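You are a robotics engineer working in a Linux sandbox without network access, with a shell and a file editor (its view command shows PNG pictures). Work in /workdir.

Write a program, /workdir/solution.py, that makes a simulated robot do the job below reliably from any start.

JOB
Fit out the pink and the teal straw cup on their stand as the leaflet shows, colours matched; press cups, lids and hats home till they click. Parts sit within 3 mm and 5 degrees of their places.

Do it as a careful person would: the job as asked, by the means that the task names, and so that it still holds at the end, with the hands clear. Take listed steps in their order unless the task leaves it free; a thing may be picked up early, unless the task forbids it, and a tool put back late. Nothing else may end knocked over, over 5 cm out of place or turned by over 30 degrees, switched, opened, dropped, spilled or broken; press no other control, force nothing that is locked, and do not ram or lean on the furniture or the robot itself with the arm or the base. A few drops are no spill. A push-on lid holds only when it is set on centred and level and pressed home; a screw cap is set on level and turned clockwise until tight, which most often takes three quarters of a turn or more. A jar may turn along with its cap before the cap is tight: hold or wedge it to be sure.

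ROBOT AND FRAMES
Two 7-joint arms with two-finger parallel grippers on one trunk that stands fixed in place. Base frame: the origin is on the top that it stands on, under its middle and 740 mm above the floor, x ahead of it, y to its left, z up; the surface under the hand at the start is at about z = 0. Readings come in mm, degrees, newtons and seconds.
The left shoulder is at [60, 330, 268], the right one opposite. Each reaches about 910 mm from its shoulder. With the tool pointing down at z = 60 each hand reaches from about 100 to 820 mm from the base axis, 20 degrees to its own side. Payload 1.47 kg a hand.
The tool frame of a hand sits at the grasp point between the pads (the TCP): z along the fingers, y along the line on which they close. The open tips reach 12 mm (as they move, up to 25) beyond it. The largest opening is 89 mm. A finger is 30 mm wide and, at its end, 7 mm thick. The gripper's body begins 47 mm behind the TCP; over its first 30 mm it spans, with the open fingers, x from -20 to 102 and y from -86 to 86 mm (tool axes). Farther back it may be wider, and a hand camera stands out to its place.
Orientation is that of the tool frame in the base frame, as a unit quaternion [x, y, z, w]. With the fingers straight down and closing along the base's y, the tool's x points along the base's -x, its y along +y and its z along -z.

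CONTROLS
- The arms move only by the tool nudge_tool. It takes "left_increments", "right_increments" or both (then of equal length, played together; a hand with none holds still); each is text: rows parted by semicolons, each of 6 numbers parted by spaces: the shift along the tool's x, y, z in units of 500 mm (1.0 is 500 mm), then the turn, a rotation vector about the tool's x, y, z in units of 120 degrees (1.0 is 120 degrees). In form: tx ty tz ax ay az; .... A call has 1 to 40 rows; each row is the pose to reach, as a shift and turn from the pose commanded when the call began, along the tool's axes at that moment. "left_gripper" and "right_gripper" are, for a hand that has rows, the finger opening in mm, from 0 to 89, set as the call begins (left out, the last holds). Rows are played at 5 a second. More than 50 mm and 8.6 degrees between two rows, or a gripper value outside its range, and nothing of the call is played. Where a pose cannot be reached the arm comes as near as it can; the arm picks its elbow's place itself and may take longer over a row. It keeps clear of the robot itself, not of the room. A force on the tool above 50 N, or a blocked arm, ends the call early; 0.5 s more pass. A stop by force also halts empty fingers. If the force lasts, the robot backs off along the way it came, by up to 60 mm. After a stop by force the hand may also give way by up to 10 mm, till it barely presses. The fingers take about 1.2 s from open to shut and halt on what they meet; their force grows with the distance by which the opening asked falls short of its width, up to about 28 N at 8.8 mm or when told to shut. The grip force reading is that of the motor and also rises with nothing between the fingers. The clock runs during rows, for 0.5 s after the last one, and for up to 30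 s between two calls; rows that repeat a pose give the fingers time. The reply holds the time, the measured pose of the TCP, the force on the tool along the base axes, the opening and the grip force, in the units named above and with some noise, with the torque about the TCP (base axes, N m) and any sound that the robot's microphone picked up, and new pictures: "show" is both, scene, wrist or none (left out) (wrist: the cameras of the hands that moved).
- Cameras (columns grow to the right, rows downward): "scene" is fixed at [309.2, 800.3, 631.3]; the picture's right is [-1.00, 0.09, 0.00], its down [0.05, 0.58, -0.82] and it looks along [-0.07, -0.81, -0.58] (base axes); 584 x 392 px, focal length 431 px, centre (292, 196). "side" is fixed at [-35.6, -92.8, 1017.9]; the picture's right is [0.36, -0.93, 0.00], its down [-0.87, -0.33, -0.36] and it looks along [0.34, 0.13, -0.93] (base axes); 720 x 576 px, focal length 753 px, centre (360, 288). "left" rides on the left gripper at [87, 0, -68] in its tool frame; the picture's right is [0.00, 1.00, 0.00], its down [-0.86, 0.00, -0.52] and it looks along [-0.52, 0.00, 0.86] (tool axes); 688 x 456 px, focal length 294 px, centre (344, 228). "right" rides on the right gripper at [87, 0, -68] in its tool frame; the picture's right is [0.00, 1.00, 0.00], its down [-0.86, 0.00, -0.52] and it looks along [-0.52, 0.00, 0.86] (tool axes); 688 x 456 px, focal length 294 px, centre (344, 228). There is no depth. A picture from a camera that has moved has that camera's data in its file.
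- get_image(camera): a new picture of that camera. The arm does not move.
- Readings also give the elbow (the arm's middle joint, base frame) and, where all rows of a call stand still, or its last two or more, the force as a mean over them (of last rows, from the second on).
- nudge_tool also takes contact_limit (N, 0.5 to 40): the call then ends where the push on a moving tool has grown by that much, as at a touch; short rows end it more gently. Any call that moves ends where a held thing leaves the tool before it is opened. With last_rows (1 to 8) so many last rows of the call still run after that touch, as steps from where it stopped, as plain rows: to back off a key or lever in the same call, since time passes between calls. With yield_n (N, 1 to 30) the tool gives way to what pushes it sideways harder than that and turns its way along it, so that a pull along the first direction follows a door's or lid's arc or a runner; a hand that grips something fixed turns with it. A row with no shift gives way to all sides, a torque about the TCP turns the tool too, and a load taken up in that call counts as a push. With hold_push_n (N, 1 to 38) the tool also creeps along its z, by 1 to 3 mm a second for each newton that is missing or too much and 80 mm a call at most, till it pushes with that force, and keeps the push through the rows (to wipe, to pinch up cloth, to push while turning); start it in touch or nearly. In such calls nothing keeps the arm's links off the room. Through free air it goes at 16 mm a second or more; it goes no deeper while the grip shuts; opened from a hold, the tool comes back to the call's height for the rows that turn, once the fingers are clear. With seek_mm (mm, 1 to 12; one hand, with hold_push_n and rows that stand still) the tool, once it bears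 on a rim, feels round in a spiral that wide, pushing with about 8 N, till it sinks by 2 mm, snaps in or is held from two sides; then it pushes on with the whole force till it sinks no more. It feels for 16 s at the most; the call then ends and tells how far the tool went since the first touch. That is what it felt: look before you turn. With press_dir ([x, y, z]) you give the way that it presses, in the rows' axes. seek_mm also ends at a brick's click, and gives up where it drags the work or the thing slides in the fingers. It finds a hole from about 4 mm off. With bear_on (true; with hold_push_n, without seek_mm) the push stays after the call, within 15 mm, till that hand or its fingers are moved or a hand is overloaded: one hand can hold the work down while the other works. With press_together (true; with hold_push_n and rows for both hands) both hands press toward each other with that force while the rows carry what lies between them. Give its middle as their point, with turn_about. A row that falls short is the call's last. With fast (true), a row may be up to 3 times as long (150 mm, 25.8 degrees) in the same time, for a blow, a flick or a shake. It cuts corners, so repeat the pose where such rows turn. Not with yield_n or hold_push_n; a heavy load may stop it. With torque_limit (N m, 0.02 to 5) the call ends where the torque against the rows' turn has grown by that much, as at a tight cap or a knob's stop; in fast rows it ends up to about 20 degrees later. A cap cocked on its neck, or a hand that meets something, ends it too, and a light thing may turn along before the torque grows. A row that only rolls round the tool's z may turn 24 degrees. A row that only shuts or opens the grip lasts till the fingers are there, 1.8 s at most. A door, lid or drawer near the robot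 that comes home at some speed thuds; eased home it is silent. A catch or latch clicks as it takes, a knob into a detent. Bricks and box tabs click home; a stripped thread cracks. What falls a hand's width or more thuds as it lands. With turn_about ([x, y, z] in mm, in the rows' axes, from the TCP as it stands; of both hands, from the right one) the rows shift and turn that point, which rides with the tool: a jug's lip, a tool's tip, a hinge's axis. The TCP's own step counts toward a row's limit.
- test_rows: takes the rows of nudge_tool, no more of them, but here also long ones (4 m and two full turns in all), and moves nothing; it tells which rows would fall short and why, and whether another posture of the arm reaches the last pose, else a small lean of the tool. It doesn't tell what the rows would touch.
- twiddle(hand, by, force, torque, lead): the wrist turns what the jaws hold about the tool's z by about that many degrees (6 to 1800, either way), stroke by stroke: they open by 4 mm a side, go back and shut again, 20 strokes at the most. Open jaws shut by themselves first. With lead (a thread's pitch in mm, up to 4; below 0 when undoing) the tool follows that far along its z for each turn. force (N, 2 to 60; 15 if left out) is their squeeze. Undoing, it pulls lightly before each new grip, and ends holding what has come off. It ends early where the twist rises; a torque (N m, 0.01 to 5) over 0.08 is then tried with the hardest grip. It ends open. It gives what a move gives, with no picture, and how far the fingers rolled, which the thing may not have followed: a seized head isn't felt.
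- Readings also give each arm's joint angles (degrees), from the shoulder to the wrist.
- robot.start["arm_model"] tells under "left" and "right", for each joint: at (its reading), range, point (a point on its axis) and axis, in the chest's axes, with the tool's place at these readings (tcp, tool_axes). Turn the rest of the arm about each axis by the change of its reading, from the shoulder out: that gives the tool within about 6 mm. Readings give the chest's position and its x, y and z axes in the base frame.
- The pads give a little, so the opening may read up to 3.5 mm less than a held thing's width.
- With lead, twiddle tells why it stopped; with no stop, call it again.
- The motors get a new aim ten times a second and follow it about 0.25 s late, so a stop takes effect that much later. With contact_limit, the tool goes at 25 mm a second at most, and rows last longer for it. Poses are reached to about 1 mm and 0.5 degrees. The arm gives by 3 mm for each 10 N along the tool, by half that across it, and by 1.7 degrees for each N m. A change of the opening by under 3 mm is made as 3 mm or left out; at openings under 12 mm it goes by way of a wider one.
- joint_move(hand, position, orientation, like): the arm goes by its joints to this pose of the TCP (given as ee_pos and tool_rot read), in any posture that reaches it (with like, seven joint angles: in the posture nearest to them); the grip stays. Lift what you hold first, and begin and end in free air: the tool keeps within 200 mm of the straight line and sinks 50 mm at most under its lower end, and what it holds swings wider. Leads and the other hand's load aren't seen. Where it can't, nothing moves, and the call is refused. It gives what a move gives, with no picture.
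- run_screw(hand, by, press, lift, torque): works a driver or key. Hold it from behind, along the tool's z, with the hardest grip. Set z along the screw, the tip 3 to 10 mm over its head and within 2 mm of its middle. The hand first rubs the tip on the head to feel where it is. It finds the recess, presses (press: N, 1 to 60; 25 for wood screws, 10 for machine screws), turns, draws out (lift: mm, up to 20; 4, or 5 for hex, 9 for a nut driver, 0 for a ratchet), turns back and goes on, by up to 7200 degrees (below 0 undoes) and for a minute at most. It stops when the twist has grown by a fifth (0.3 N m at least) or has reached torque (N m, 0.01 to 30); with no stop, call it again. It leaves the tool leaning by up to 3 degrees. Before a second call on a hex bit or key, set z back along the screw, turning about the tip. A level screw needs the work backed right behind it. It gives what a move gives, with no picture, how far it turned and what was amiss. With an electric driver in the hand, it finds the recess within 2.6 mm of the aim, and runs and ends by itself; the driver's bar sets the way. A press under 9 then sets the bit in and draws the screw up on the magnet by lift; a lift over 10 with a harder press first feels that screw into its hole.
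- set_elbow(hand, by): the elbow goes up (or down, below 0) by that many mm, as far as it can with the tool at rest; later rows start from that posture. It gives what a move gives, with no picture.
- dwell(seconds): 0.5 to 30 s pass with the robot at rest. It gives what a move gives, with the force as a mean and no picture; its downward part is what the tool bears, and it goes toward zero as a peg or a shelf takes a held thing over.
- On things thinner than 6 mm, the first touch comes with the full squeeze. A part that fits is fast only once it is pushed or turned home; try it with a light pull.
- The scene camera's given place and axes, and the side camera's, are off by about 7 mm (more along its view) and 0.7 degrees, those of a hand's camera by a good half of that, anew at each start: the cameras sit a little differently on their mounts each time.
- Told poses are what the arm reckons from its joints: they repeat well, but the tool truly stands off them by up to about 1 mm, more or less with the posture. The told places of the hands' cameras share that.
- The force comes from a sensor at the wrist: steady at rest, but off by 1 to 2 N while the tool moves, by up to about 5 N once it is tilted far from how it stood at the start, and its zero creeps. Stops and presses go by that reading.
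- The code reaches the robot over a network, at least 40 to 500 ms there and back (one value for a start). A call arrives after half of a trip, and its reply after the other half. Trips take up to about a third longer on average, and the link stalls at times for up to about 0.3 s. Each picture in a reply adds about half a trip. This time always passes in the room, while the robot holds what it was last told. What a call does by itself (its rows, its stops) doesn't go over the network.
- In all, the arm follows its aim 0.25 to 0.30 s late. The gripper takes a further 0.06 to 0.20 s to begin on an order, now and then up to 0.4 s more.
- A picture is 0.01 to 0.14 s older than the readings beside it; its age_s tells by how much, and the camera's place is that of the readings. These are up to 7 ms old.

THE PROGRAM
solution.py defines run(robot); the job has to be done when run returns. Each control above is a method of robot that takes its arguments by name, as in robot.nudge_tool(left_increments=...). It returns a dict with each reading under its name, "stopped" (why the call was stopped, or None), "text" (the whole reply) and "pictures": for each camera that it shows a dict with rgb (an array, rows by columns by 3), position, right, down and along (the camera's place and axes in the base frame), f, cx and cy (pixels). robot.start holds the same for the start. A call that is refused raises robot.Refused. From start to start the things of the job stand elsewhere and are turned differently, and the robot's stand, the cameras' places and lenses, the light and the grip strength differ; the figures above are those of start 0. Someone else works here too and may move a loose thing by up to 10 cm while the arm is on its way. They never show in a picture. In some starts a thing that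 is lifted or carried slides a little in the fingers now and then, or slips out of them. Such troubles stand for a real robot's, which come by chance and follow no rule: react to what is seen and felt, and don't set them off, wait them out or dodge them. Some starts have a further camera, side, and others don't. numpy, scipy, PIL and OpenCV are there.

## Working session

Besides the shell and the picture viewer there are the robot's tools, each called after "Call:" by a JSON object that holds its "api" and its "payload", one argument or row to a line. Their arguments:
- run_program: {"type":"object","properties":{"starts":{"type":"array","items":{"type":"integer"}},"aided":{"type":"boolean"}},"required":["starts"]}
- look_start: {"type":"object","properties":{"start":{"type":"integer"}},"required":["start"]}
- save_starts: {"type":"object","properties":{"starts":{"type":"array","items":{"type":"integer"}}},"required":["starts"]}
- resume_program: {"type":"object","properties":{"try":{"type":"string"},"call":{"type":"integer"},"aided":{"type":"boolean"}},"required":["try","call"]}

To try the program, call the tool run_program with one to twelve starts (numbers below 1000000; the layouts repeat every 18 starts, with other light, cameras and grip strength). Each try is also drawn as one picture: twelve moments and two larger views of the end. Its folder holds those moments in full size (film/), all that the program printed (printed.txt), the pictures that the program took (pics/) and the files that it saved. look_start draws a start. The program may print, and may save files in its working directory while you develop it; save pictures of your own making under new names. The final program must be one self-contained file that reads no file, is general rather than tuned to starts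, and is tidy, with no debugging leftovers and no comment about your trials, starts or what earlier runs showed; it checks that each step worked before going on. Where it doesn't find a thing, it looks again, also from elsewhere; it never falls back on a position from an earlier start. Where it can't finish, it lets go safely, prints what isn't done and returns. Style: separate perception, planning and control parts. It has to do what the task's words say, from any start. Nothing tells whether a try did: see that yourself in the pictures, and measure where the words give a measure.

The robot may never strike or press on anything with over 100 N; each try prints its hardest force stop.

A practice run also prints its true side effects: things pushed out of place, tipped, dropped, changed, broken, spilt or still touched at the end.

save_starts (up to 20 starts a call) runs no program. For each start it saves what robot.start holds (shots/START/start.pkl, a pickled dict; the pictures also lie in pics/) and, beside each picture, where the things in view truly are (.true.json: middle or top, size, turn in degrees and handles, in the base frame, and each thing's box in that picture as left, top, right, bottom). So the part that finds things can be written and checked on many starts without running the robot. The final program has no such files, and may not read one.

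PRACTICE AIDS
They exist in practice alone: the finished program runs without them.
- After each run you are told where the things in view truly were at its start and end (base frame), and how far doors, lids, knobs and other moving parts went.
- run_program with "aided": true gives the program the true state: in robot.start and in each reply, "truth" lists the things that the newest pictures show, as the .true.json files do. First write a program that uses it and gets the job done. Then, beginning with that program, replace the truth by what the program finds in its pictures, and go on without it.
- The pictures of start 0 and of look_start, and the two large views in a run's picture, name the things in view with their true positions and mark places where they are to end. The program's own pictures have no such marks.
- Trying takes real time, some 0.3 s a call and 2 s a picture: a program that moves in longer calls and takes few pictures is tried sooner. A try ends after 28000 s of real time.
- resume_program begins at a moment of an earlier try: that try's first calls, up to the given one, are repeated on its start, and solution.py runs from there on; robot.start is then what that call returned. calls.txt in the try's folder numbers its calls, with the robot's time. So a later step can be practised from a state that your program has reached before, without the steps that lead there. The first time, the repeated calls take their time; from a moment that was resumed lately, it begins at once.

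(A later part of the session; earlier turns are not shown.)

```bash
cd /workdir; cat src/40_perception.py src/47_tracking.py
```

```text
# =====================================================================================
# Perception: pictures, and the fitting of models to their edges
# =====================================================================================

TINT = np.array([0.58, -1.0, 0.42], np.float32)   # Above 0 on pink, below on teal, 0 on wood.
TINT_SIGNS = {PINK: 1.0, TEAL: -1.0}
LENS_SPREADS = np.r_[3.0, 3.0, 6.0, np.full(3, np.radians(0.35))]
VIEW_SPREADS = np.r_[np.full(3, 0.3), np.full(3, np.radians(0.05))]


@dataclass(eq=False)
class Lens:
    """What is known of a hand camera: its true pose in its told frame, and its colour cast."""
    error: np.ndarray = field(default_factory=lambda: np.eye(4))
    gains: np.ndarray = None


def grey_gains(rgb):
    """Gains that make the picture's pale surfaces neutral."""
    pixels = rgb[::4, ::4].reshape(-1, 3).astype(np.float32)
    pixels = pixels[(pixels.min(1) > 70) & (pixels.max(1) < 245)]
    shares = pixels / pixels.mean(1, keepdims=True)
    cast = np.ones(3, np.float32)
    for tolerance in (0.2, 0.12, 0.08):
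        pale = np.abs(shares - cast).max(1) < tolerance
        cast = np.median(shares[pale], axis=0) if pale.any() else cast
    return 1 / cast


class View:
    """A picture from a hand camera, with the pose of that hand. screens are the spheres of
    the robot that may be in the way."""

    def __init__(self, picture, lens, tool, screens):
        self.told = tool @ CAMERA_MOUNT
        self.focal, self.centre = picture['f'], np.array([picture['cx'], picture['cy']]) - 0.5
        self.lens, self.tool, self.screens = lens, tool, screens
        if lens.gains is None:
            lens.gains = grey_gains(picture['rgb'])
        self.rgb = cv2.GaussianBlur(picture['rgb'] * lens.gains, (0, 0), 0.55)
        self.size = np.array(self.rgb.shape[1::-1])

    @property
    def camera(self):
        return self.told @ self.lens.error

    def project(self, points):
        """Pixels and depths."""
        camera = self.camera
        local = (points - camera[:3, 3]) @ camera[:3, :3]
        depth = np.maximum(local[..., 2], 1e-3)
        return self.centre + self.focal * local[..., :2] / depth[..., None], depth

    def rays(self, pixels):
        local = np.concatenate([(pixels - self.centre) / self.focal,
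                                np.ones_like(pixels[..., :1])], -1)
        return unit(local @ self.camera[:3, :3].T)

    def inside(self, pixels, margin=0.0):
        return ((pixels >= margin) & (pixels <= self.size - 1 - margin)).all(-1)

    def hidden(self, points, things):
        """Which points the robot or the things hide."""
        to_eye = self.camera[:3, 3] - points
        lengths = np.linalg.norm(to_eye, axis=1)
        to_eye = to_eye / lengths[:, None]
        offsets = self.screens[:, :3] - points[:, None]
        along = np.einsum('nki,ni->nk', offsets, to_eye)
        nearest = np.clip(along, 0, lengths[:, None])
        aside = np.einsum('nki,nki->nk', offsets, offsets) - nearest * (2 * along - nearest)
        hidden = (aside < (self.screens[:, 3] + 2.0) ** 2).any(1)
        for thing in things:
            back = inverse(thing.pose)
            starts, ways = apply(back, points), to_eye @ back[:3, :3].T
            ways[np.abs(ways) < 1e-9] = 1e-9
            walls = (np.array([thing.shape.low, thing.shape.high])[:, None] - starts) / ways
            enter = np.maximum(walls.min(0).max(1), 0.8)
            leave = np.minimum(walls.max(0).min(1), lengths)
            rays = np.flatnonzero((enter < leave) & ~hidden)
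            travel = enter[rays]
            while len(rays):
                gap = thing.shape.distance(starts[rays] + ways[rays] * travel[:, None])
                hidden[rays[gap < -0.25]] = True
                travel = travel + np.maximum(gap, 0) + 1.2
                going = (gap >= -0.25) & (travel < leave[rays])
                rays, travel = rays[going], travel[going]
        return hidden


@dataclass
class Contour:
    """The edge points of a thing that a view shows, and what lies on their two sides."""
    view: View
    thing: Thing
    points: np.ndarray      # In the thing's frame.
    across: np.ndarray      # In the picture, toward the inner side.
    inner: np.ndarray
    outer: np.ndarray       # -1 where the background shows.
    shade: np.ndarray       # 1 where the inner side is the brighter, -1 where the darker.


def contour_of(thing, view, things, spacing=3.0):
    edges, pose = thing.shape.edges, thing.pose
    eye = apply(inverse(pose), [view.camera[:3, 3]])[0]
    facing = np.einsum('nki,ni->nk', edges.normals, unit(eye - edges.point))
    rises = edges.normals @ pose[2, :3]
    first = np.where((facing > 0).all(1), rises.argmax(1), facing.argmax(1))
    rows = np.arange(len(first))
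    inner, outer = edges.materials[rows, first], edges.materials[rows, 1 - first]
    convex = np.sum(edges.normals[:, 0] * edges.inward[:, 1], axis=1) < 1e-6
    silhouette = (facing.max(1) > 0) & (facing.min(1) <= 0) & convex
    crease = (facing.min(1) > 0.1) & ((inner != outer) | (np.ptp(rises, axis=1) > 0.55))
    pixels, depth = view.project(apply(pose, edges.point))
    chosen = np.flatnonzero((silhouette | crease) & view.inside(pixels, 5) & (depth > 20))
    ahead = view.project(apply(pose, edges.point[chosen] + 0.1 * edges.tangent[chosen]))[0]
    ahead -= pixels[chosen]
    across = unit(ahead[:, ::-1] * [1, -1])
    toward = np.where(silhouette[chosen, None], -edges.normals[chosen].sum(1),
                      edges.inward[chosen, first[chosen]])
    beside = view.project(apply(pose, edges.point[chosen] + 0.1 * unit(toward)))[0] - pixels[chosen]
    across *= np.sign(np.sum(across * beside, axis=1))[:, None]
    drawn_out = np.linalg.norm(ahead, axis=1) * depth[chosen] / view.focal > 0.025
    chosen, across = chosen[drawn_out], across[drawn_out]
    cells = np.c_[np.floor(pixels[chosen] / spacing), np.round(across)]
    sparse = np.unique(cells, axis=0, return_index=True)[1]
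    chosen, across = chosen[sparse], across[sparse]
    seen = ~view.hidden(apply(pose, edges.point[chosen]), things)
    chosen, across = chosen[seen], across[seen]
    inner, outer = (np.where(side == PAINT, thing.colour or WHITE, side) for side in (inner, outer))
    shade = np.where(crease | (rises[rows, first] > 0.5), 1.0, -1.0)
    return Contour(view, thing, edges.point[chosen], across, inner[chosen],
                   np.where(silhouette & (outer != HOLLOW), -1, outer)[chosen], shade[chosen])


def tint_sign(materials, colour):
    signs = np.select([materials == PINK, materials == TEAL], [1.0, -1.0], 0.0)
    return np.where(materials == GLITTER, TINT_SIGNS.get(colour, 0.0), signs)[:, None]


def edge_strengths(contour, colours):
    """How well each place on the search lines looks like the edge that the model has there."""
    slopes = colours[:, 4:] - colours[:, :-4]
    slopes = (slopes[:, 1:-1] + colours[:, 4:-2] - colours[:, 2:-4]) / 1.6
    outside, inside = colours[:, :-6], colours[:, 6:]
    scale = colours.mean((1, 2))[:, None] + 25
    tint_slope, light_slope = slopes @ TINT / scale, slopes.mean(-1) / scale
    any_slope = np.linalg.norm(slopes, axis=-1) / scale / np.sqrt(3)
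    inner_sign = tint_sign(contour.inner, contour.thing.colour)
    outer_sign = tint_sign(contour.outer, contour.thing.colour)
    tinted_inside, tinted_outside = (np.clip(inner_sign * (side @ TINT) / (side.mean(-1) + 15) / 0.3,
                                             0, 1) for side in (inside, outside))
    colour_edge = np.sign(inner_sign - outer_sign) * tint_slope
    shading = contour.shade[:, None] * light_slope * tinted_inside * tinted_outside ** 2
    inner, outer = contour.inner[:, None], contour.outer[:, None]
    whiteness = (inside.min(-1) / (inside.max(-1) + 1)) ** 2
    return np.select(
        [(inner_sign != 0) & (inner == outer), (inner == GLITTER) & (outer < 0),
         (inner_sign != 0) & (outer < 0), inner_sign != outer_sign,
         (inner == WHITE) & (contour.shade[:, None] > 0), inner == WHITE, inner == BLACK,
         outer == HOLLOW, inner == HOLLOW],
        [1.2 * shading, np.maximum(colour_edge, 0) + 0.4 * any_slope,
         np.maximum(colour_edge * tinted_inside, 1.2 * shading), colour_edge,
         np.where(light_slope > 0, any_slope, 0) * whiteness, 0.6 * any_slope * whiteness,
         -light_slope * (outer < 0) * (inside.max(-1) < 75), light_slope, 0 * light_slope],
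        0.7 * any_slope)


def find_edges(contour, reach):
    """Where the picture has each edge, within reach pixels of the model's, and how clearly."""
    view = contour.view
    pixels = view.project(apply(contour.thing.pose, contour.points))[0]
    steps = np.arange(-np.ceil(2 * reach) - 4, np.ceil(2 * reach) + 5) / 2
    lines = pixels[:, None] + steps[:, None] * contour.across[:, None]
    along = contour.across[:, None, ::-1] * [1, -1]
    colours = np.mean([cv2.remap(view.rgb, (lines + side * along).astype(np.float32), None,
                                 cv2.INTER_LINEAR, borderMode=cv2.BORDER_REPLICATE)
                       for side in (-1.2, 0, 1.2)], axis=0)
    strengths = edge_strengths(contour, colours)
    before, here, after = strengths[:, :-2], strengths[:, 1:-1], strengths[:, 2:]
    steps = steps[4:-4]
    peaks = np.where((here >= before) & (here > after), np.clip(here, 0, None), 0)
    rows = np.arange(len(pixels))
    best = (np.sqrt(peaks) * np.exp(-0.7 * (steps / reach) ** 2)).argmax(1)
    before, here, after = before[rows, best], here[rows, best], after[rows, best]
    offsets = steps[best] + 0.25 * (before - after) / np.minimum(before - 2 * here + after, -1e-6)
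    clearness = np.clip((peaks[rows, best] - 0.025) / 0.12, 0, 1)
    return pixels + np.where(clearness > 0, offsets, 0)[:, None] * contour.across, clearness


@dataclass
class Belief:
    """Where a thing is expected, and how firmly: the inverse covariance of its twist."""
    thing: Thing
    pose: np.ndarray
    firmness: np.ndarray
    views: list = None      # The only views to look for it in, if not in all.
    riders: tuple = ()      # Things that are fixed to it.


def belief(thing, across=10.0, up=10.0, tilt=10.0, yaw=10.0, axes=np.eye(3), pivot=(0, 0, 0),
           spin=0.0):
    """A belief in a thing's present pose, with spreads in mm and degrees along the given axes.
    It turns about the pivot, a point of its own, and by spin about its own z besides."""
    spreads = np.r_[np.broadcast_to(across, 2), up, np.radians(np.r_[np.broadcast_to(tilt, 2), yaw])]
    modes = np.c_[np.kron(np.eye(2), axes) * spreads, np.r_[0, 0, 0, thing.pose[:3, 2] * np.radians(spin)]]
    modes[:3] += np.cross(thing.pose[:3, :3] @ pivot, modes[3:].T).T
    return Belief(thing, thing.pose, np.linalg.inv(modes @ modes.T))


@dataclass
class Fit:
    """The share of a thing's expected edges that were found, their count and its covariance."""
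    support: float
    count: int
    covariance: np.ndarray


EDGE_NOISE = 0.7


def edge_rates(contour, found, origin):
    """The distances from the model's edges to those found, and their rates of change
    with a twist of the thing about the origin and with a twist of the lens."""
    view, points = contour.view, apply(contour.thing.pose, contour.points)
    pixels, depth = view.project(points)
    slant = np.sum(contour.across * (pixels - view.centre), axis=1)
    local = np.c_[view.focal * contour.across, -slant] / depth[:, None]
    pull = local @ view.camera[:3, :3].T
    return (np.sum((found - pixels) * contour.across, axis=1),
            np.c_[pull, np.cross(points - origin, pull)],
            -np.c_[local, np.cross(apply(inverse(view.camera), points), local)])


def fit(beliefs, views, others=(), reaches=(6, 4, 2.5, 1.5, 1.5), lenses=()):
    """Moves the things, and the given lenses, till the models' edges lie on the pictures'.
    Each view may shift a little, since the arms know their poses only so well."""
    things = [each.thing for each in beliefs]
    carriers = {thing: each.thing for each in beliefs for thing in (each.thing, *each.riders)}
    mounts = {thing: inverse(carrier.pose) @ thing.pose for thing, carrier in carriers.items()}
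    scene = list(dict.fromkeys([*carriers, *others]))
    copies = {view: copy(view) for each in beliefs for view in each.views or views}
    items = [*things, *lenses, *copies.values()]
    slots = {item: np.arange(6 * k, 6 * k + 6) for k, item in enumerate(items)}
    for reach in reaches:
        contours = [contour_of(thing, copies[view], scene) for each in beliefs
                    for thing in (each.thing, *each.riders) for view in each.views or views]
        matches = [(each, *find_edges(each, reach)) for each in contours if len(each.points)]
        for width in (0.8 * reach, 0.5 * reach, 0.4 * reach):
            priors = [(each.thing, each.firmness, twist_between(each.thing.pose, each.pose))
                      for each in beliefs]
            priors += [(lens, np.diag(LENS_SPREADS ** -2), twist_between(lens.error, np.eye(4)))
                       for lens in lenses]
            priors += [(shifted, np.diag(VIEW_SPREADS ** -2),
                        twist_between(np.eye(4), inverse(shifted.told) @ view.told))
                       for view, shifted in copies.items()]
            matrix, vector, tallies = normal_equations(priors, matches, width, slots, carriers)
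            step = np.linalg.solve(matrix, vector)
            poses = {thing: twisted(thing.pose, step[slots[thing]]) for thing in things}
            for thing, carrier in carriers.items():
                thing.pose = twisted(poses[carrier] @ mounts[thing], np.zeros(6))
            for lens in lenses:
                lens.error = lens.error @ twisted(np.eye(4), step[slots[lens]])
            for shifted in copies.values():
                shifted.told = shifted.told @ twisted(np.eye(4), step[slots[shifted]])
    covariance = np.linalg.inv(matrix)
    return [Fit(tallies[thing][0] / max(tallies[thing][1], 1), int(tallies[thing][1]),
                covariance[np.ix_(slots[thing], slots[thing])]) for thing in things]


def normal_equations(priors, matches, width, slots, carriers):
    """One robust least-squares step, and for each thing its edges found and expected."""
    matrix, vector = np.zeros((6 * len(slots),) * 2), np.zeros(6 * len(slots))
    for item, firmness, pull in priors:
        matrix[np.ix_(slots[item], slots[item])] += firmness
        vector[slots[item]] += firmness @ pull
    tallies = {thing: np.zeros(2) for thing in carriers.values()}
    for contour, found, clearness in matches:
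        thing = carriers[contour.thing]
        misses, rates, view_rates = edge_rates(contour, found, thing.pose[:3, 3])
        index = np.concatenate([slots[item] for item in (thing, contour.view, contour.view.lens)
                                if item in slots])
        rates = np.hstack([rates, view_rates, view_rates])[:, :len(index)]
        weights = clearness / (1 + (misses / width) ** 2) ** 2 / EDGE_NOISE ** 2
        matrix[np.ix_(index, index)] += rates.T @ (rates * weights[:, None])
        vector[index] += rates.T @ (misses * weights)
        tallies[thing] += clearness @ np.exp(-(misses / 1.1) ** 2), len(misses)
    return matrix, vector, tallies


# =====================================================================================
# Perception: keeping track of things
# =====================================================================================

FIRM_SUPPORT = 0.3
ENOUGH_EDGES = 40


def steady(thing):
    """A thing that seems to rest nearly on an end or on its side does so exactly."""
    axis, centre = thing.pose[:3, 2], shift(*thing.shape.middle)
    for rest in (Z, -Z, unit(axis * [1, 1, 0])):
        if thing.name != 'straw' and degrees_between(axis, rest) < 3:
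            thing.pose = aligned(thing.pose @ centre, rest) @ inverse(centre)


def resting_belief(thing):
    if thing.name in ('stand', 'board'):
        return belief(thing, 3, 0.3, 0.05, 2)
    upright = abs(thing.pose[2, 2]) > 0.999
    yaw = 0.1 if upright and not KINDS[thing.name].period else 6
    return belief(thing, 3, 0.3 if upright else 0.8, 0.15 if upright else 2, yaw,
                  pivot=thing.shape.middle)


def still_there(thing, views, things, least=FIRM_SUPPORT):
    """Whether the views show a thing about where it was, None if they cannot tell.
    If they show it well, its pose is brought up to date."""
    views = views_of(thing.middle, views, 3)
    if not views:
        return None
    trial = replace(thing)
    found = fit([resting_belief(trial)], views, [each for each in things if each is not thing])[0]
    note('still', thing, trial, found)  #DEV
    if found.count < ENOUGH_EDGES:
        return None
    if found.support > FIRM_SUPPORT:
        thing.pose = trial.pose
    return bool(found.support > least)


def pad_contact(grip, pinch):
    """The point of a held part that lies between the middles of the pads."""
    middle = apply(inverse(grip), [(0, 0, tip_depth(pinch.width) - 12)])[0]
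    return np.array([pinch.x, 0, np.clip(middle[2], pinch.bottom, pinch.top)])


def held_belief(part, tool, pinch):
    """The pads fix a held part across themselves; along them it may have slid and turned."""
    return belief(part, (2, 0.5), 2, (0.7, 3), 0.7, tool[:3, :3], pad_contact(part.grip, pinch),
                  spin=3 if KINDS[part.name].period else 0)


def follow_slide(part, tool, pinch, views, things):
    """Finds a held part in the fingers, also if it has slid there; its fit."""
    others = [each for each in things if each is not part]
    pivot = shift(*apply(part.grip, [pad_contact(part.grip, pinch)])[0])

    def tried(aside, deeper, degrees):
        grip = pivot @ shift(aside, 0, deeper) @ turn(Y, degrees) @ inverse(pivot) @ part.grip
        trial = replace(part, pose=tool @ grip, grip=grip)
        found = fit([held_belief(trial, tool, pinch)], views, others, (7, 4.5, 2.5, 1.5))[0]
        return found.support * found.count ** 0.3, found, trial

    merit, found, best = tried(0, 0, 0)
    starts = [(0, deeper, 0) for deeper in (-6, 6, 12)]
    if found.support < 0.42:
        lean = min(10, 500 / part.shape.reach)
        starts = product((-7, 0, 7), (-6, 0, 6, 12, 18), lean * np.arange(-2, 3))
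    for start in starts:
        offer = tried(*start)
        if offer[0] > 1.03 * merit:
            merit, found, best = offer
    note('held', _tw(part.pose, best.pose), found, _true(best))  #DEV
    if found.support > FIRM_SUPPORT:
        part.pose, part.grip = best.pose, inverse(tool) @ best.pose
    return found


def stack_beliefs(stack):
    """Beliefs in the things that carry the next part. stack maps names to the stand and to the
    parts fitted on one of its seats."""
    beliefs = [belief(stack['stand'], 1.5, 0.3, 0.05, 1)]
    column = [stack[name] for name in ('boot', 'cup', 'lid') if name in stack]
    if column:
        beliefs.append(replace(belief(column[0], 1.5, 0.3, 0.1, 0.1), riders=column[1:]))
    if 'straw' in stack:
        beliefs.append(belief(stack['straw'], 1.0, 0.3, 1.5, 0.1,
                              pivot=(0, 0, KINDS['straw'].entry - 8)))
    return beliefs


def square_up(stack):
    """Puts the fitted parts at the heights, and on the axes, that their fits allow."""
    stand = stack['stand']
    stand.pose = shift(*stand.pose[:2, 3]) @ turn(Z, heading(stand.pose))
    for name, part in stack.items():
        kind = KINDS[name]
        if name in ('cup', 'lid'):
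            part.pose = moved(part.pose, stack[kind.mate].pose[:3, 3] - part.pose[:3, 3])
        if name not in ('straw', 'hat'):
            part.pose = aligned(part.pose, Z)
        if kind.mate:
            part.pose = moved(part.pose, Z * (STAND_TOP + kind.seat - part.pose[2, 3]))
```

```bash
cd /workdir; cat src/45_search.py
```

```text
# =====================================================================================
# Perception: finding things
# =====================================================================================

LEAST_SUPPORT = 0.28


def ramp(values, zero, one):
    return np.clip((values - zero) / (one - zero), 0, 1)


def material_maps(view):
    """For each material, how surely each pixel shows it."""
    rgb = view.rgb
    light, pale = rgb.mean(2), rgb.min(2)
    tint = rgb @ TINT / (light + 15)
    neutral = ramp((rgb.max(2) - pale) / (light + 15), 0.32, 0.18)
    ground = cv2.morphologyEx(pale, cv2.MORPH_OPEN, np.ones((19, 19), np.uint8))
    return {PINK: ramp(tint, 0.12, 0.28), TEAL: ramp(tint, -0.1, -0.24),
            WHITE: neutral * ramp((pale - ground) / (ground + 20), 0.12, 0.3),
            WOOD: ramp((rgb[..., 0] - rgb[..., 2]) / (light + 15), 0.25, 0.42)
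            * ramp(np.abs(tint), 0.2, 0.1),
            STEEL: neutral * ramp(light / np.median(light), 0.75, 0.55)}


def covered(view, solids, grow=2):
    """The pixels that these solids, each given with its pose, cover."""
    mask = np.zeros(view.size[::-1], np.uint8)
    for solid, pose in solids:
        pixels, depth = view.project(apply(pose, solid.skin))
        for band in range(len(pixels) - 1):
            corners = pixels[band:band + 2][depth[band:band + 2] > 20]
            if len(corners) > 2:
                cv2.fillConvexPoly(mask, cv2.convexHull(np.round(corners).astype(np.int32)), 1)
    return cv2.dilate(mask, np.ones((2 * grow + 1,) * 2, np.uint8)) > 0


def robot_mask(view):
    mask = np.zeros(view.size[::-1], np.uint8)
    pixels, depth = view.project(view.screens[:, :3])
    radii = (view.screens[:, 3] + 2.5) * view.focal / depth
    for pixel, radius in zip(pixels[depth > 20], radii[depth > 20]):
        cv2.circle(mask, np.round(pixel).astype(int), int(radius * 1.15), 1, -1)
    return mask > 0


class Hull:
    """For cells of the room over the table, how well the views agree on a material there.
    What the known things cover in a picture counts neither for nor against."""

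    CELL = np.array([2.5, 2.5, 4.0])

    def __init__(self, views, known, low=(90, -640), high=(640, 680)):
        self.views, self.known = views, known
        self.low = np.array([*low, 2.0])
        self.counts = np.ceil((np.array([*high, 176.0]) - self.low) / self.CELL).astype(int)
        self.maps = [material_maps(view) for view in views]
        self.volumes = {}

    def volume(self, materials):
        """Indexed by z, y and x."""
        if materials not in self.volumes:
            sums = np.zeros((*self.counts[::-1], 2), np.float32)
            solids = [(solid, thing.pose) for thing in self.known for solid in thing.shape.solids
                      if not (thing.name == 'board' or thing.name == 'stand'
                              and solid.materials[0] == WHITE and materials != (WHITE,))]
            for view, maps in zip(self.views, self.maps):
                clear = ~(robot_mask(view) | covered(view, solids))
                layers = np.dstack([np.max([maps[each] for each in materials], 0) * clear, clear])
                for level, sheet in enumerate(sums):
                    sheet += self.laid_out(view, layers.astype(np.float32), level)
            share = sums[..., 0] / (sums[..., 1] + 1e-3)
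            self.volumes[materials] = share ** 2 * ramp(sums[..., 1], -0.6, min(len(self.views), 2.5))
        return self.volumes[materials]

    def laid_out(self, view, image, level):
        camera = view.camera
        plane = np.array([X * self.CELL[0], Y * self.CELL[1],
                          self.low + Z * level * self.CELL[2] - camera[:3, 3]]).T
        lens = np.array([[view.focal, 0, view.centre[0]], [0, view.focal, view.centre[1]], Z])
        mapping = lens @ camera[:3, :3].T @ plane
        sheet = cv2.warpPerspective(image, mapping, self.counts[:2],
                                    flags=cv2.INTER_LINEAR | cv2.WARP_INVERSE_MAP)
        depth = mapping[2, 0] * np.arange(self.counts[0]) + mapping[2, 2]
        return sheet * (depth + mapping[2, 1] * np.arange(self.counts[1])[:, None] > 40)[..., None]

    def match(self, template, pose, stride):
        """The best places for a template that stands at this pose over the origin: scores, poses."""
        steps = np.array([1, self.counts[0], self.counts[0] * self.counts[1]])
        cells = [np.round((apply(pose, points) - Z * self.low[2]) / self.CELL).astype(int)
                 for _, _, points in template]
        for part in cells:
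            part[:, 2] = np.clip(part[:, 2], 0, self.counts[2] - 1)
        volume = self.volume(template[0][0])
        places = []
        for x, y, z in cells[0][:3]:
            rows, columns = np.nonzero(volume[z] > 0.1)
            places.append((columns - x) // stride * stride + (rows - y) // stride * stride * steps[1])
        places = np.unique(np.concatenate(places))
        scores = sum(weight * self.volume(materials).take(places[:, None] + part @ steps,
                                                          mode='clip').mean(1)
                     for (materials, weight, _), part in zip(template, cells))
        found = []
        spots = np.c_[places % steps[1], places // steps[1], 0 * places] * self.CELL + self.low * [1, 1, 0]
        while len(found) < 3 and len(places) and scores.max() > 0.08:
            best = scores.argmax()
            found.append((scores[best], moved(pose, spots[best])))
            scores[np.linalg.norm(spots - spots[best], axis=1) < 15] = 0
        return found


@lru_cache(maxsize=None)
def template_of(kind, tilt, colour):
    """Sets of points in and beside a thing at rest: (materials, weight, points) for each."""
    shape, lean = kind.shape, turn(X, tilt)
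    random = np.random.default_rng(0)
    near = shape.edges.point[random.integers(len(shape.edges.point), size=15000)]
    points = np.vstack([random.uniform(shape.low - 8, shape.high + 8, (15000, 3)),
                        near + random.normal(0, 3, near.shape)])
    points = points[np.sort(np.unique(np.floor(points / 1.5), axis=0, return_index=True)[1])]
    points = random.permutation(points)
    distances = shape.distance(points)
    inside, beside = points[distances < -0.3], points[(distances > 3) & (distances < 7)]
    shadow = cKDTree(apply(lean, points[distances < 0])[:, :2])
    standing = apply(lean, beside)
    beside = beside[(shadow.query(standing[:, :2])[0] > 3.5)
                    & (standing[:, 2] > np.median(apply(lean, inside)[:, 2]) - 3)][:60]
    made = shape.edges.materials[cKDTree(shape.edges.point).query(inside)[1], 0]
    if kind.name == 'stand':
        within = points[(distances > 3) & (np.hypot(np.abs(points[:, 0]) - SEAT_OFFSETS[TEAL], points[:, 1]) < 26)
                        & (np.abs(points[:, 2] - 21) < 4)]
        return ([((each,), 0.5, inside[made == each][:40]) for each in (PINK, TEAL)]
                + [((PINK, TEAL), -1.0, within[:40])])
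    if kind.name == 'board':
        rim = inside[(np.abs(inside[:, :2]).max(1) > 108) & (inside[:, 2] < BOARD_TOP)]
        outside = random.uniform(-140, 140, (600, 3)) * [1, 1, 0] + Z * BOARD_TOP
        return [((WOOD,), 1.0, rim[:70]),
                ((WOOD,), -1.0, outside[np.abs(outside).max(1) > 128][:70])]
    if kind.name == 'charm':
        return [((WHITE,), 1.0, inside[:60]), ((WHITE,), -0.7, beside)]
    if kind.name == 'cup' and tilt == 0:
        mouth = points[(np.hypot(*points.T[:2]) < 22) & (np.abs(points[:, 2] - 112) < 4)]
        around = points[(np.abs(np.hypot(*points.T[:2]) - 30) < 2) & (points[:, 2] > 108)]
        return [((colour,), 0.4, mouth[:30] * [0.5, 0.5, 1] - Z * random.uniform(25, 70, (30, 1))),
                ((STEEL, WHITE), 1.0, mouth[:50]), ((STEEL, WHITE), -0.7, around[:50])]
    if kind.name == 'cup':
        return [((colour,), 1.0, inside[inside[:, 2] < 95][:80] * [0.85, 0.85, 1]),
                ((colour,), -0.7, beside), ((colour,), -0.3, inside[inside[:, 2] > 100][:20])]
    if kind.name == 'hat':
        return [((colour,), 0.6, inside[(made == PAINT) & (inside[:, 2] > 8)][:40]),
                ((colour, WHITE, STEEL), 0.5, inside[:50]), ((WHITE,), 0.6, inside[made == WHITE][:40]),
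                ((colour, WHITE), -1.0, beside)]
    return [((colour,), 1.0, inside[:70]), ((colour,), -1.0, beside)]


def rest_poses(kind, tilt, height):
    """The poses over the origin at which a thing rests with this tilt."""
    lean = turn(X, tilt)
    points = apply(lean, kind.shape.edges.point)
    middle = (points.min(0) + points.max(0)) / 2
    period = 360 if tilt % 180 else kind.period
    step = np.clip(np.degrees(5.0 / np.abs(points - middle)[:, :2].max()), 3, 20)
    count = max(1, int(np.ceil(period / step)))
    return (turn(Z, np.arange(count) * period / count)
            @ shift(-middle[0], -middle[1], height - points[:, 2].min()) @ lean)


def views_of(point, views, count):
    """The nearest views that show a point."""
    showing = [view for view in views if view.inside(view.project(point[None])[0], 10)[0]]
    return sorted(showing, key=lambda view: np.linalg.norm(view.camera[:3, 3] - point))[:count]


def likely_poses(kind, colour, hull, tilt, height, count):
    """The poses at one kind of rest that agree best with the hull, unlike one another."""
    template = template_of(kind, tilt, colour)
    stride = 2 if kind.name in ('board', 'cup') else 1
    matches = sorted((match for pose in rest_poses(kind, tilt, height)
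                      for match in hull.match(template, pose, stride)), key=lambda match: -match[0])
    chosen, middle = [], [kind.shape.middle]
    for score, pose in matches:
        alike = sum(np.linalg.norm(apply(other, middle) - apply(pose, middle)) < 15
                    and degrees_between(other[:3, 2], pose[:3, 2]) < 30 for other in chosen)
        if alike < (3 if kind.name == 'charm' else 1) and score > 0.5 * matches[0][0]:
            chosen.append(pose)
        if len(chosen) == count:
            break
    return chosen


def candidates(kind, colour, hull):
    """Things of a kind whose edges the pictures bear out: a list of (merit, thing)."""
    offers = []
    for tilt, height in kind.rests:
        for pose in likely_poses(kind, colour, hull, tilt, height, 9 if kind.name == 'charm' else 3):
            thing = Thing(kind.name, kind.shape, pose, colour)
            views = views_of(thing.middle, hull.views, 5)
            if not views:
                continue
            lean = 1 if (kind.name, tilt) == ('straw', 0) else 5
            found = fit([belief(thing, 4, 2, lean, 10, pivot=kind.shape.middle)], views, hull.known, (5, 3.5, 2.5, 1.5))[0]
            if found.support > LEAST_SUPPORT and found.count > 25:
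                upside_down = 0.85 if tilt == 180 else 1.0
                offers.append((upside_down * found.support * (found.count / len(views)) ** 0.3, thing))
    return offers


def recognise(wanted, hull):
    """Finds things, given as (name, colour), that might be taken for one another."""
    offers = [(merit, want, thing) for want in set(wanted)
              for merit, thing in candidates(KINDS[want[0]], want[1], hull)]
    found, wanted = [], list(wanted)
    for _, want, thing in sorted(offers, key=lambda offer: -offer[0]):
        if want in wanted and not any(
                overlap(thing, other) for other in found + hull.known):
            found.append(thing)
            wanted.remove(want)
    return found


def overlap(first, second):
    """Whether two things run too far into each other for both to be where they seem."""
    depths = second.distance(apply(first.pose, first.shape.surface(4.0)))
    same_place = np.linalg.norm(first.middle - second.middle) < 14
    return np.mean(depths < -3) > 0.15 or same_place or (
        second.name not in ('board', 'stand') and np.mean(depths < 1.5) > 0.3)


def find_leaflet(views):
    """The leaflet is the leaning sheet whose outline has the pale side within."""
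    pale = [np.where(robot_mask(view), np.nan, np.log(view.rgb.min(2) + 10)) for view in views]

    def brighter_within(poses, points, inward):
        steps = []
        for view, image in zip(views, pale):
            outside, inside = (cv2.remap(image, view.project(apply(poses, points + side * inward))[0]
                                         .astype(np.float32), None, cv2.INTER_LINEAR,
                                         borderValue=np.nan) for side in (-4.0, 3.0))
            paper = inside > np.nanmedian(image) - 0.1
            steps.append(np.clip(inside - outside, -0.1, 0.2 * paper))
        return (np.nansum(steps, 0) / (np.isfinite(steps).sum(0) + 0.5)).sum(1)

    foot = np.linspace((0, -205, 0), (0, 205, 0), 24)
    sides = [np.linspace((10, y, 0), (290, y, 0), 16) for y in (-210, 210)]
    poses = np.array([shift(x, y) @ lean for lean in turn(Z, np.arange(-24, 25)) @ turn(Y, -LEAFLET_LEAN)
                      for x in range(390, 620, 3) for y in range(-300, 301, 100)])
    poses = poses[np.argsort(-brighter_within(poses, foot, X))[:60]]
    poses = np.vstack([poses @ shift(y=aside) for aside in range(-90, 91, 4)])
    scores = (brighter_within(poses, foot, X) + brighter_within(poses, sides[0], Y)
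              + brighter_within(poses, sides[1], -Y))
    leaflet = Thing('leaflet', LEAFLET, poses[scores.argmax()])
    return leaflet if scores.max() > 2.5 else None


def calibrate_on_fingers(view):
    """Finds where a hand's camera sits from how it sees that hand's open fingers."""
    own = copy(view)
    own.screens = view.screens[:0]
    tips = Thing('fingers', OPEN_FINGER_TIPS, view.tool)
    contour = contour_of(tips, own, [tips])
    offsets = np.array(list(product(np.arange(-12, 12.1, 1.2), np.arange(-12, 12.1, 1.2),
                                    range(-15, 22, 3))))
    points = apply(view.tool, contour.points) - (offsets @ view.camera[:3, :3].T)[:, None]
    pixels = view.project(points)[0].astype(np.float32)
    light = np.minimum(cv2.GaussianBlur(view.rgb.max(2), (0, 0), 1.5), 100)
    outside, inside = (cv2.remap(light, pixels + side * contour.across.astype(np.float32), None,
                                 cv2.INTER_LINEAR, borderMode=cv2.BORDER_REPLICATE)
                       for side in (-3, 3))
    view.lens.error = view.lens.error @ shift(*offsets[(outside - inside).mean(1).argmax()])
    held_fast = replace(belief(tips, 0.05, 0.1, 0.05, 0.05), views=[own])
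    fit([held_fast], [], (), (5, 4, 3, 2, 2), [view.lens])
    return held_fast


def calibrate(things, views, finger_beliefs):
    """Fits the things and the lenses together. Stand and boards lie flat on the table."""
    beliefs = [belief(thing, 3, 1.5, 1 if thing.name == 'straw' else 4, 5) for thing in things]
    for each, thing in zip(beliefs, things):
        each.views = views_of(thing.middle, views, 8)
        if thing.name in ('stand', 'board'):
            each.pose = shift(*thing.pose[:2, 3]) @ turn(Z, heading(thing.pose))
            each.firmness = belief(thing, 5, 0.4, 0.05, 3).firmness
    fit(beliefs + finger_beliefs, views, (), (7, 5, 3.5, 2.5, 1.5, 1.5),
        list(dict.fromkeys(view.lens for view in views)))


def seat_board(board, things):
    """Gives a board the model of its side, turned so that its straw and charm are on their holders."""
    def misfit(option):
        holders = apply(option.pose, [solid.centre for solid in option.shape.solids[2:]])
        return sum(min([60.0] + [np.linalg.norm((thing.middle - holder)[:2])
                                 for thing in things if thing.name == name])
                   for name, holder in zip(('straw', 'charm'), holders)) + abs(heading(option.pose)) / 20

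    options = [Thing('board', shape, board.pose @ quarter, colour)
               for colour, shape in BOARDS.items() for quarter in turn(Z, np.arange(4) * 90)]
    return min(options, key=misfit)


SEARCH_ROUNDS = [('board',), ('cup', 'handles', 'boot', 'lid'), ('straw', 'hat', 'charm')]


def find_parts(wanted, views, known):
    """Looks for the wanted (name, colour) pairs, the large things first."""
    found = []
    for names in SEARCH_ROUNDS:
        in_round = [want for want in wanted if want[0] in names]
        if in_round:
            found += recognise(in_round, Hull(views, known + found))
    return found


def find_stand(views, known):
    """Each view is tried alone, since the lenses are not yet known well enough to pair them."""
    offers = [offer for view in views
              for offer in candidates(KINDS['stand'], None, Hull([view], known))]
    return max(offers, key=lambda offer: offer[0])[1] if offers else None
```

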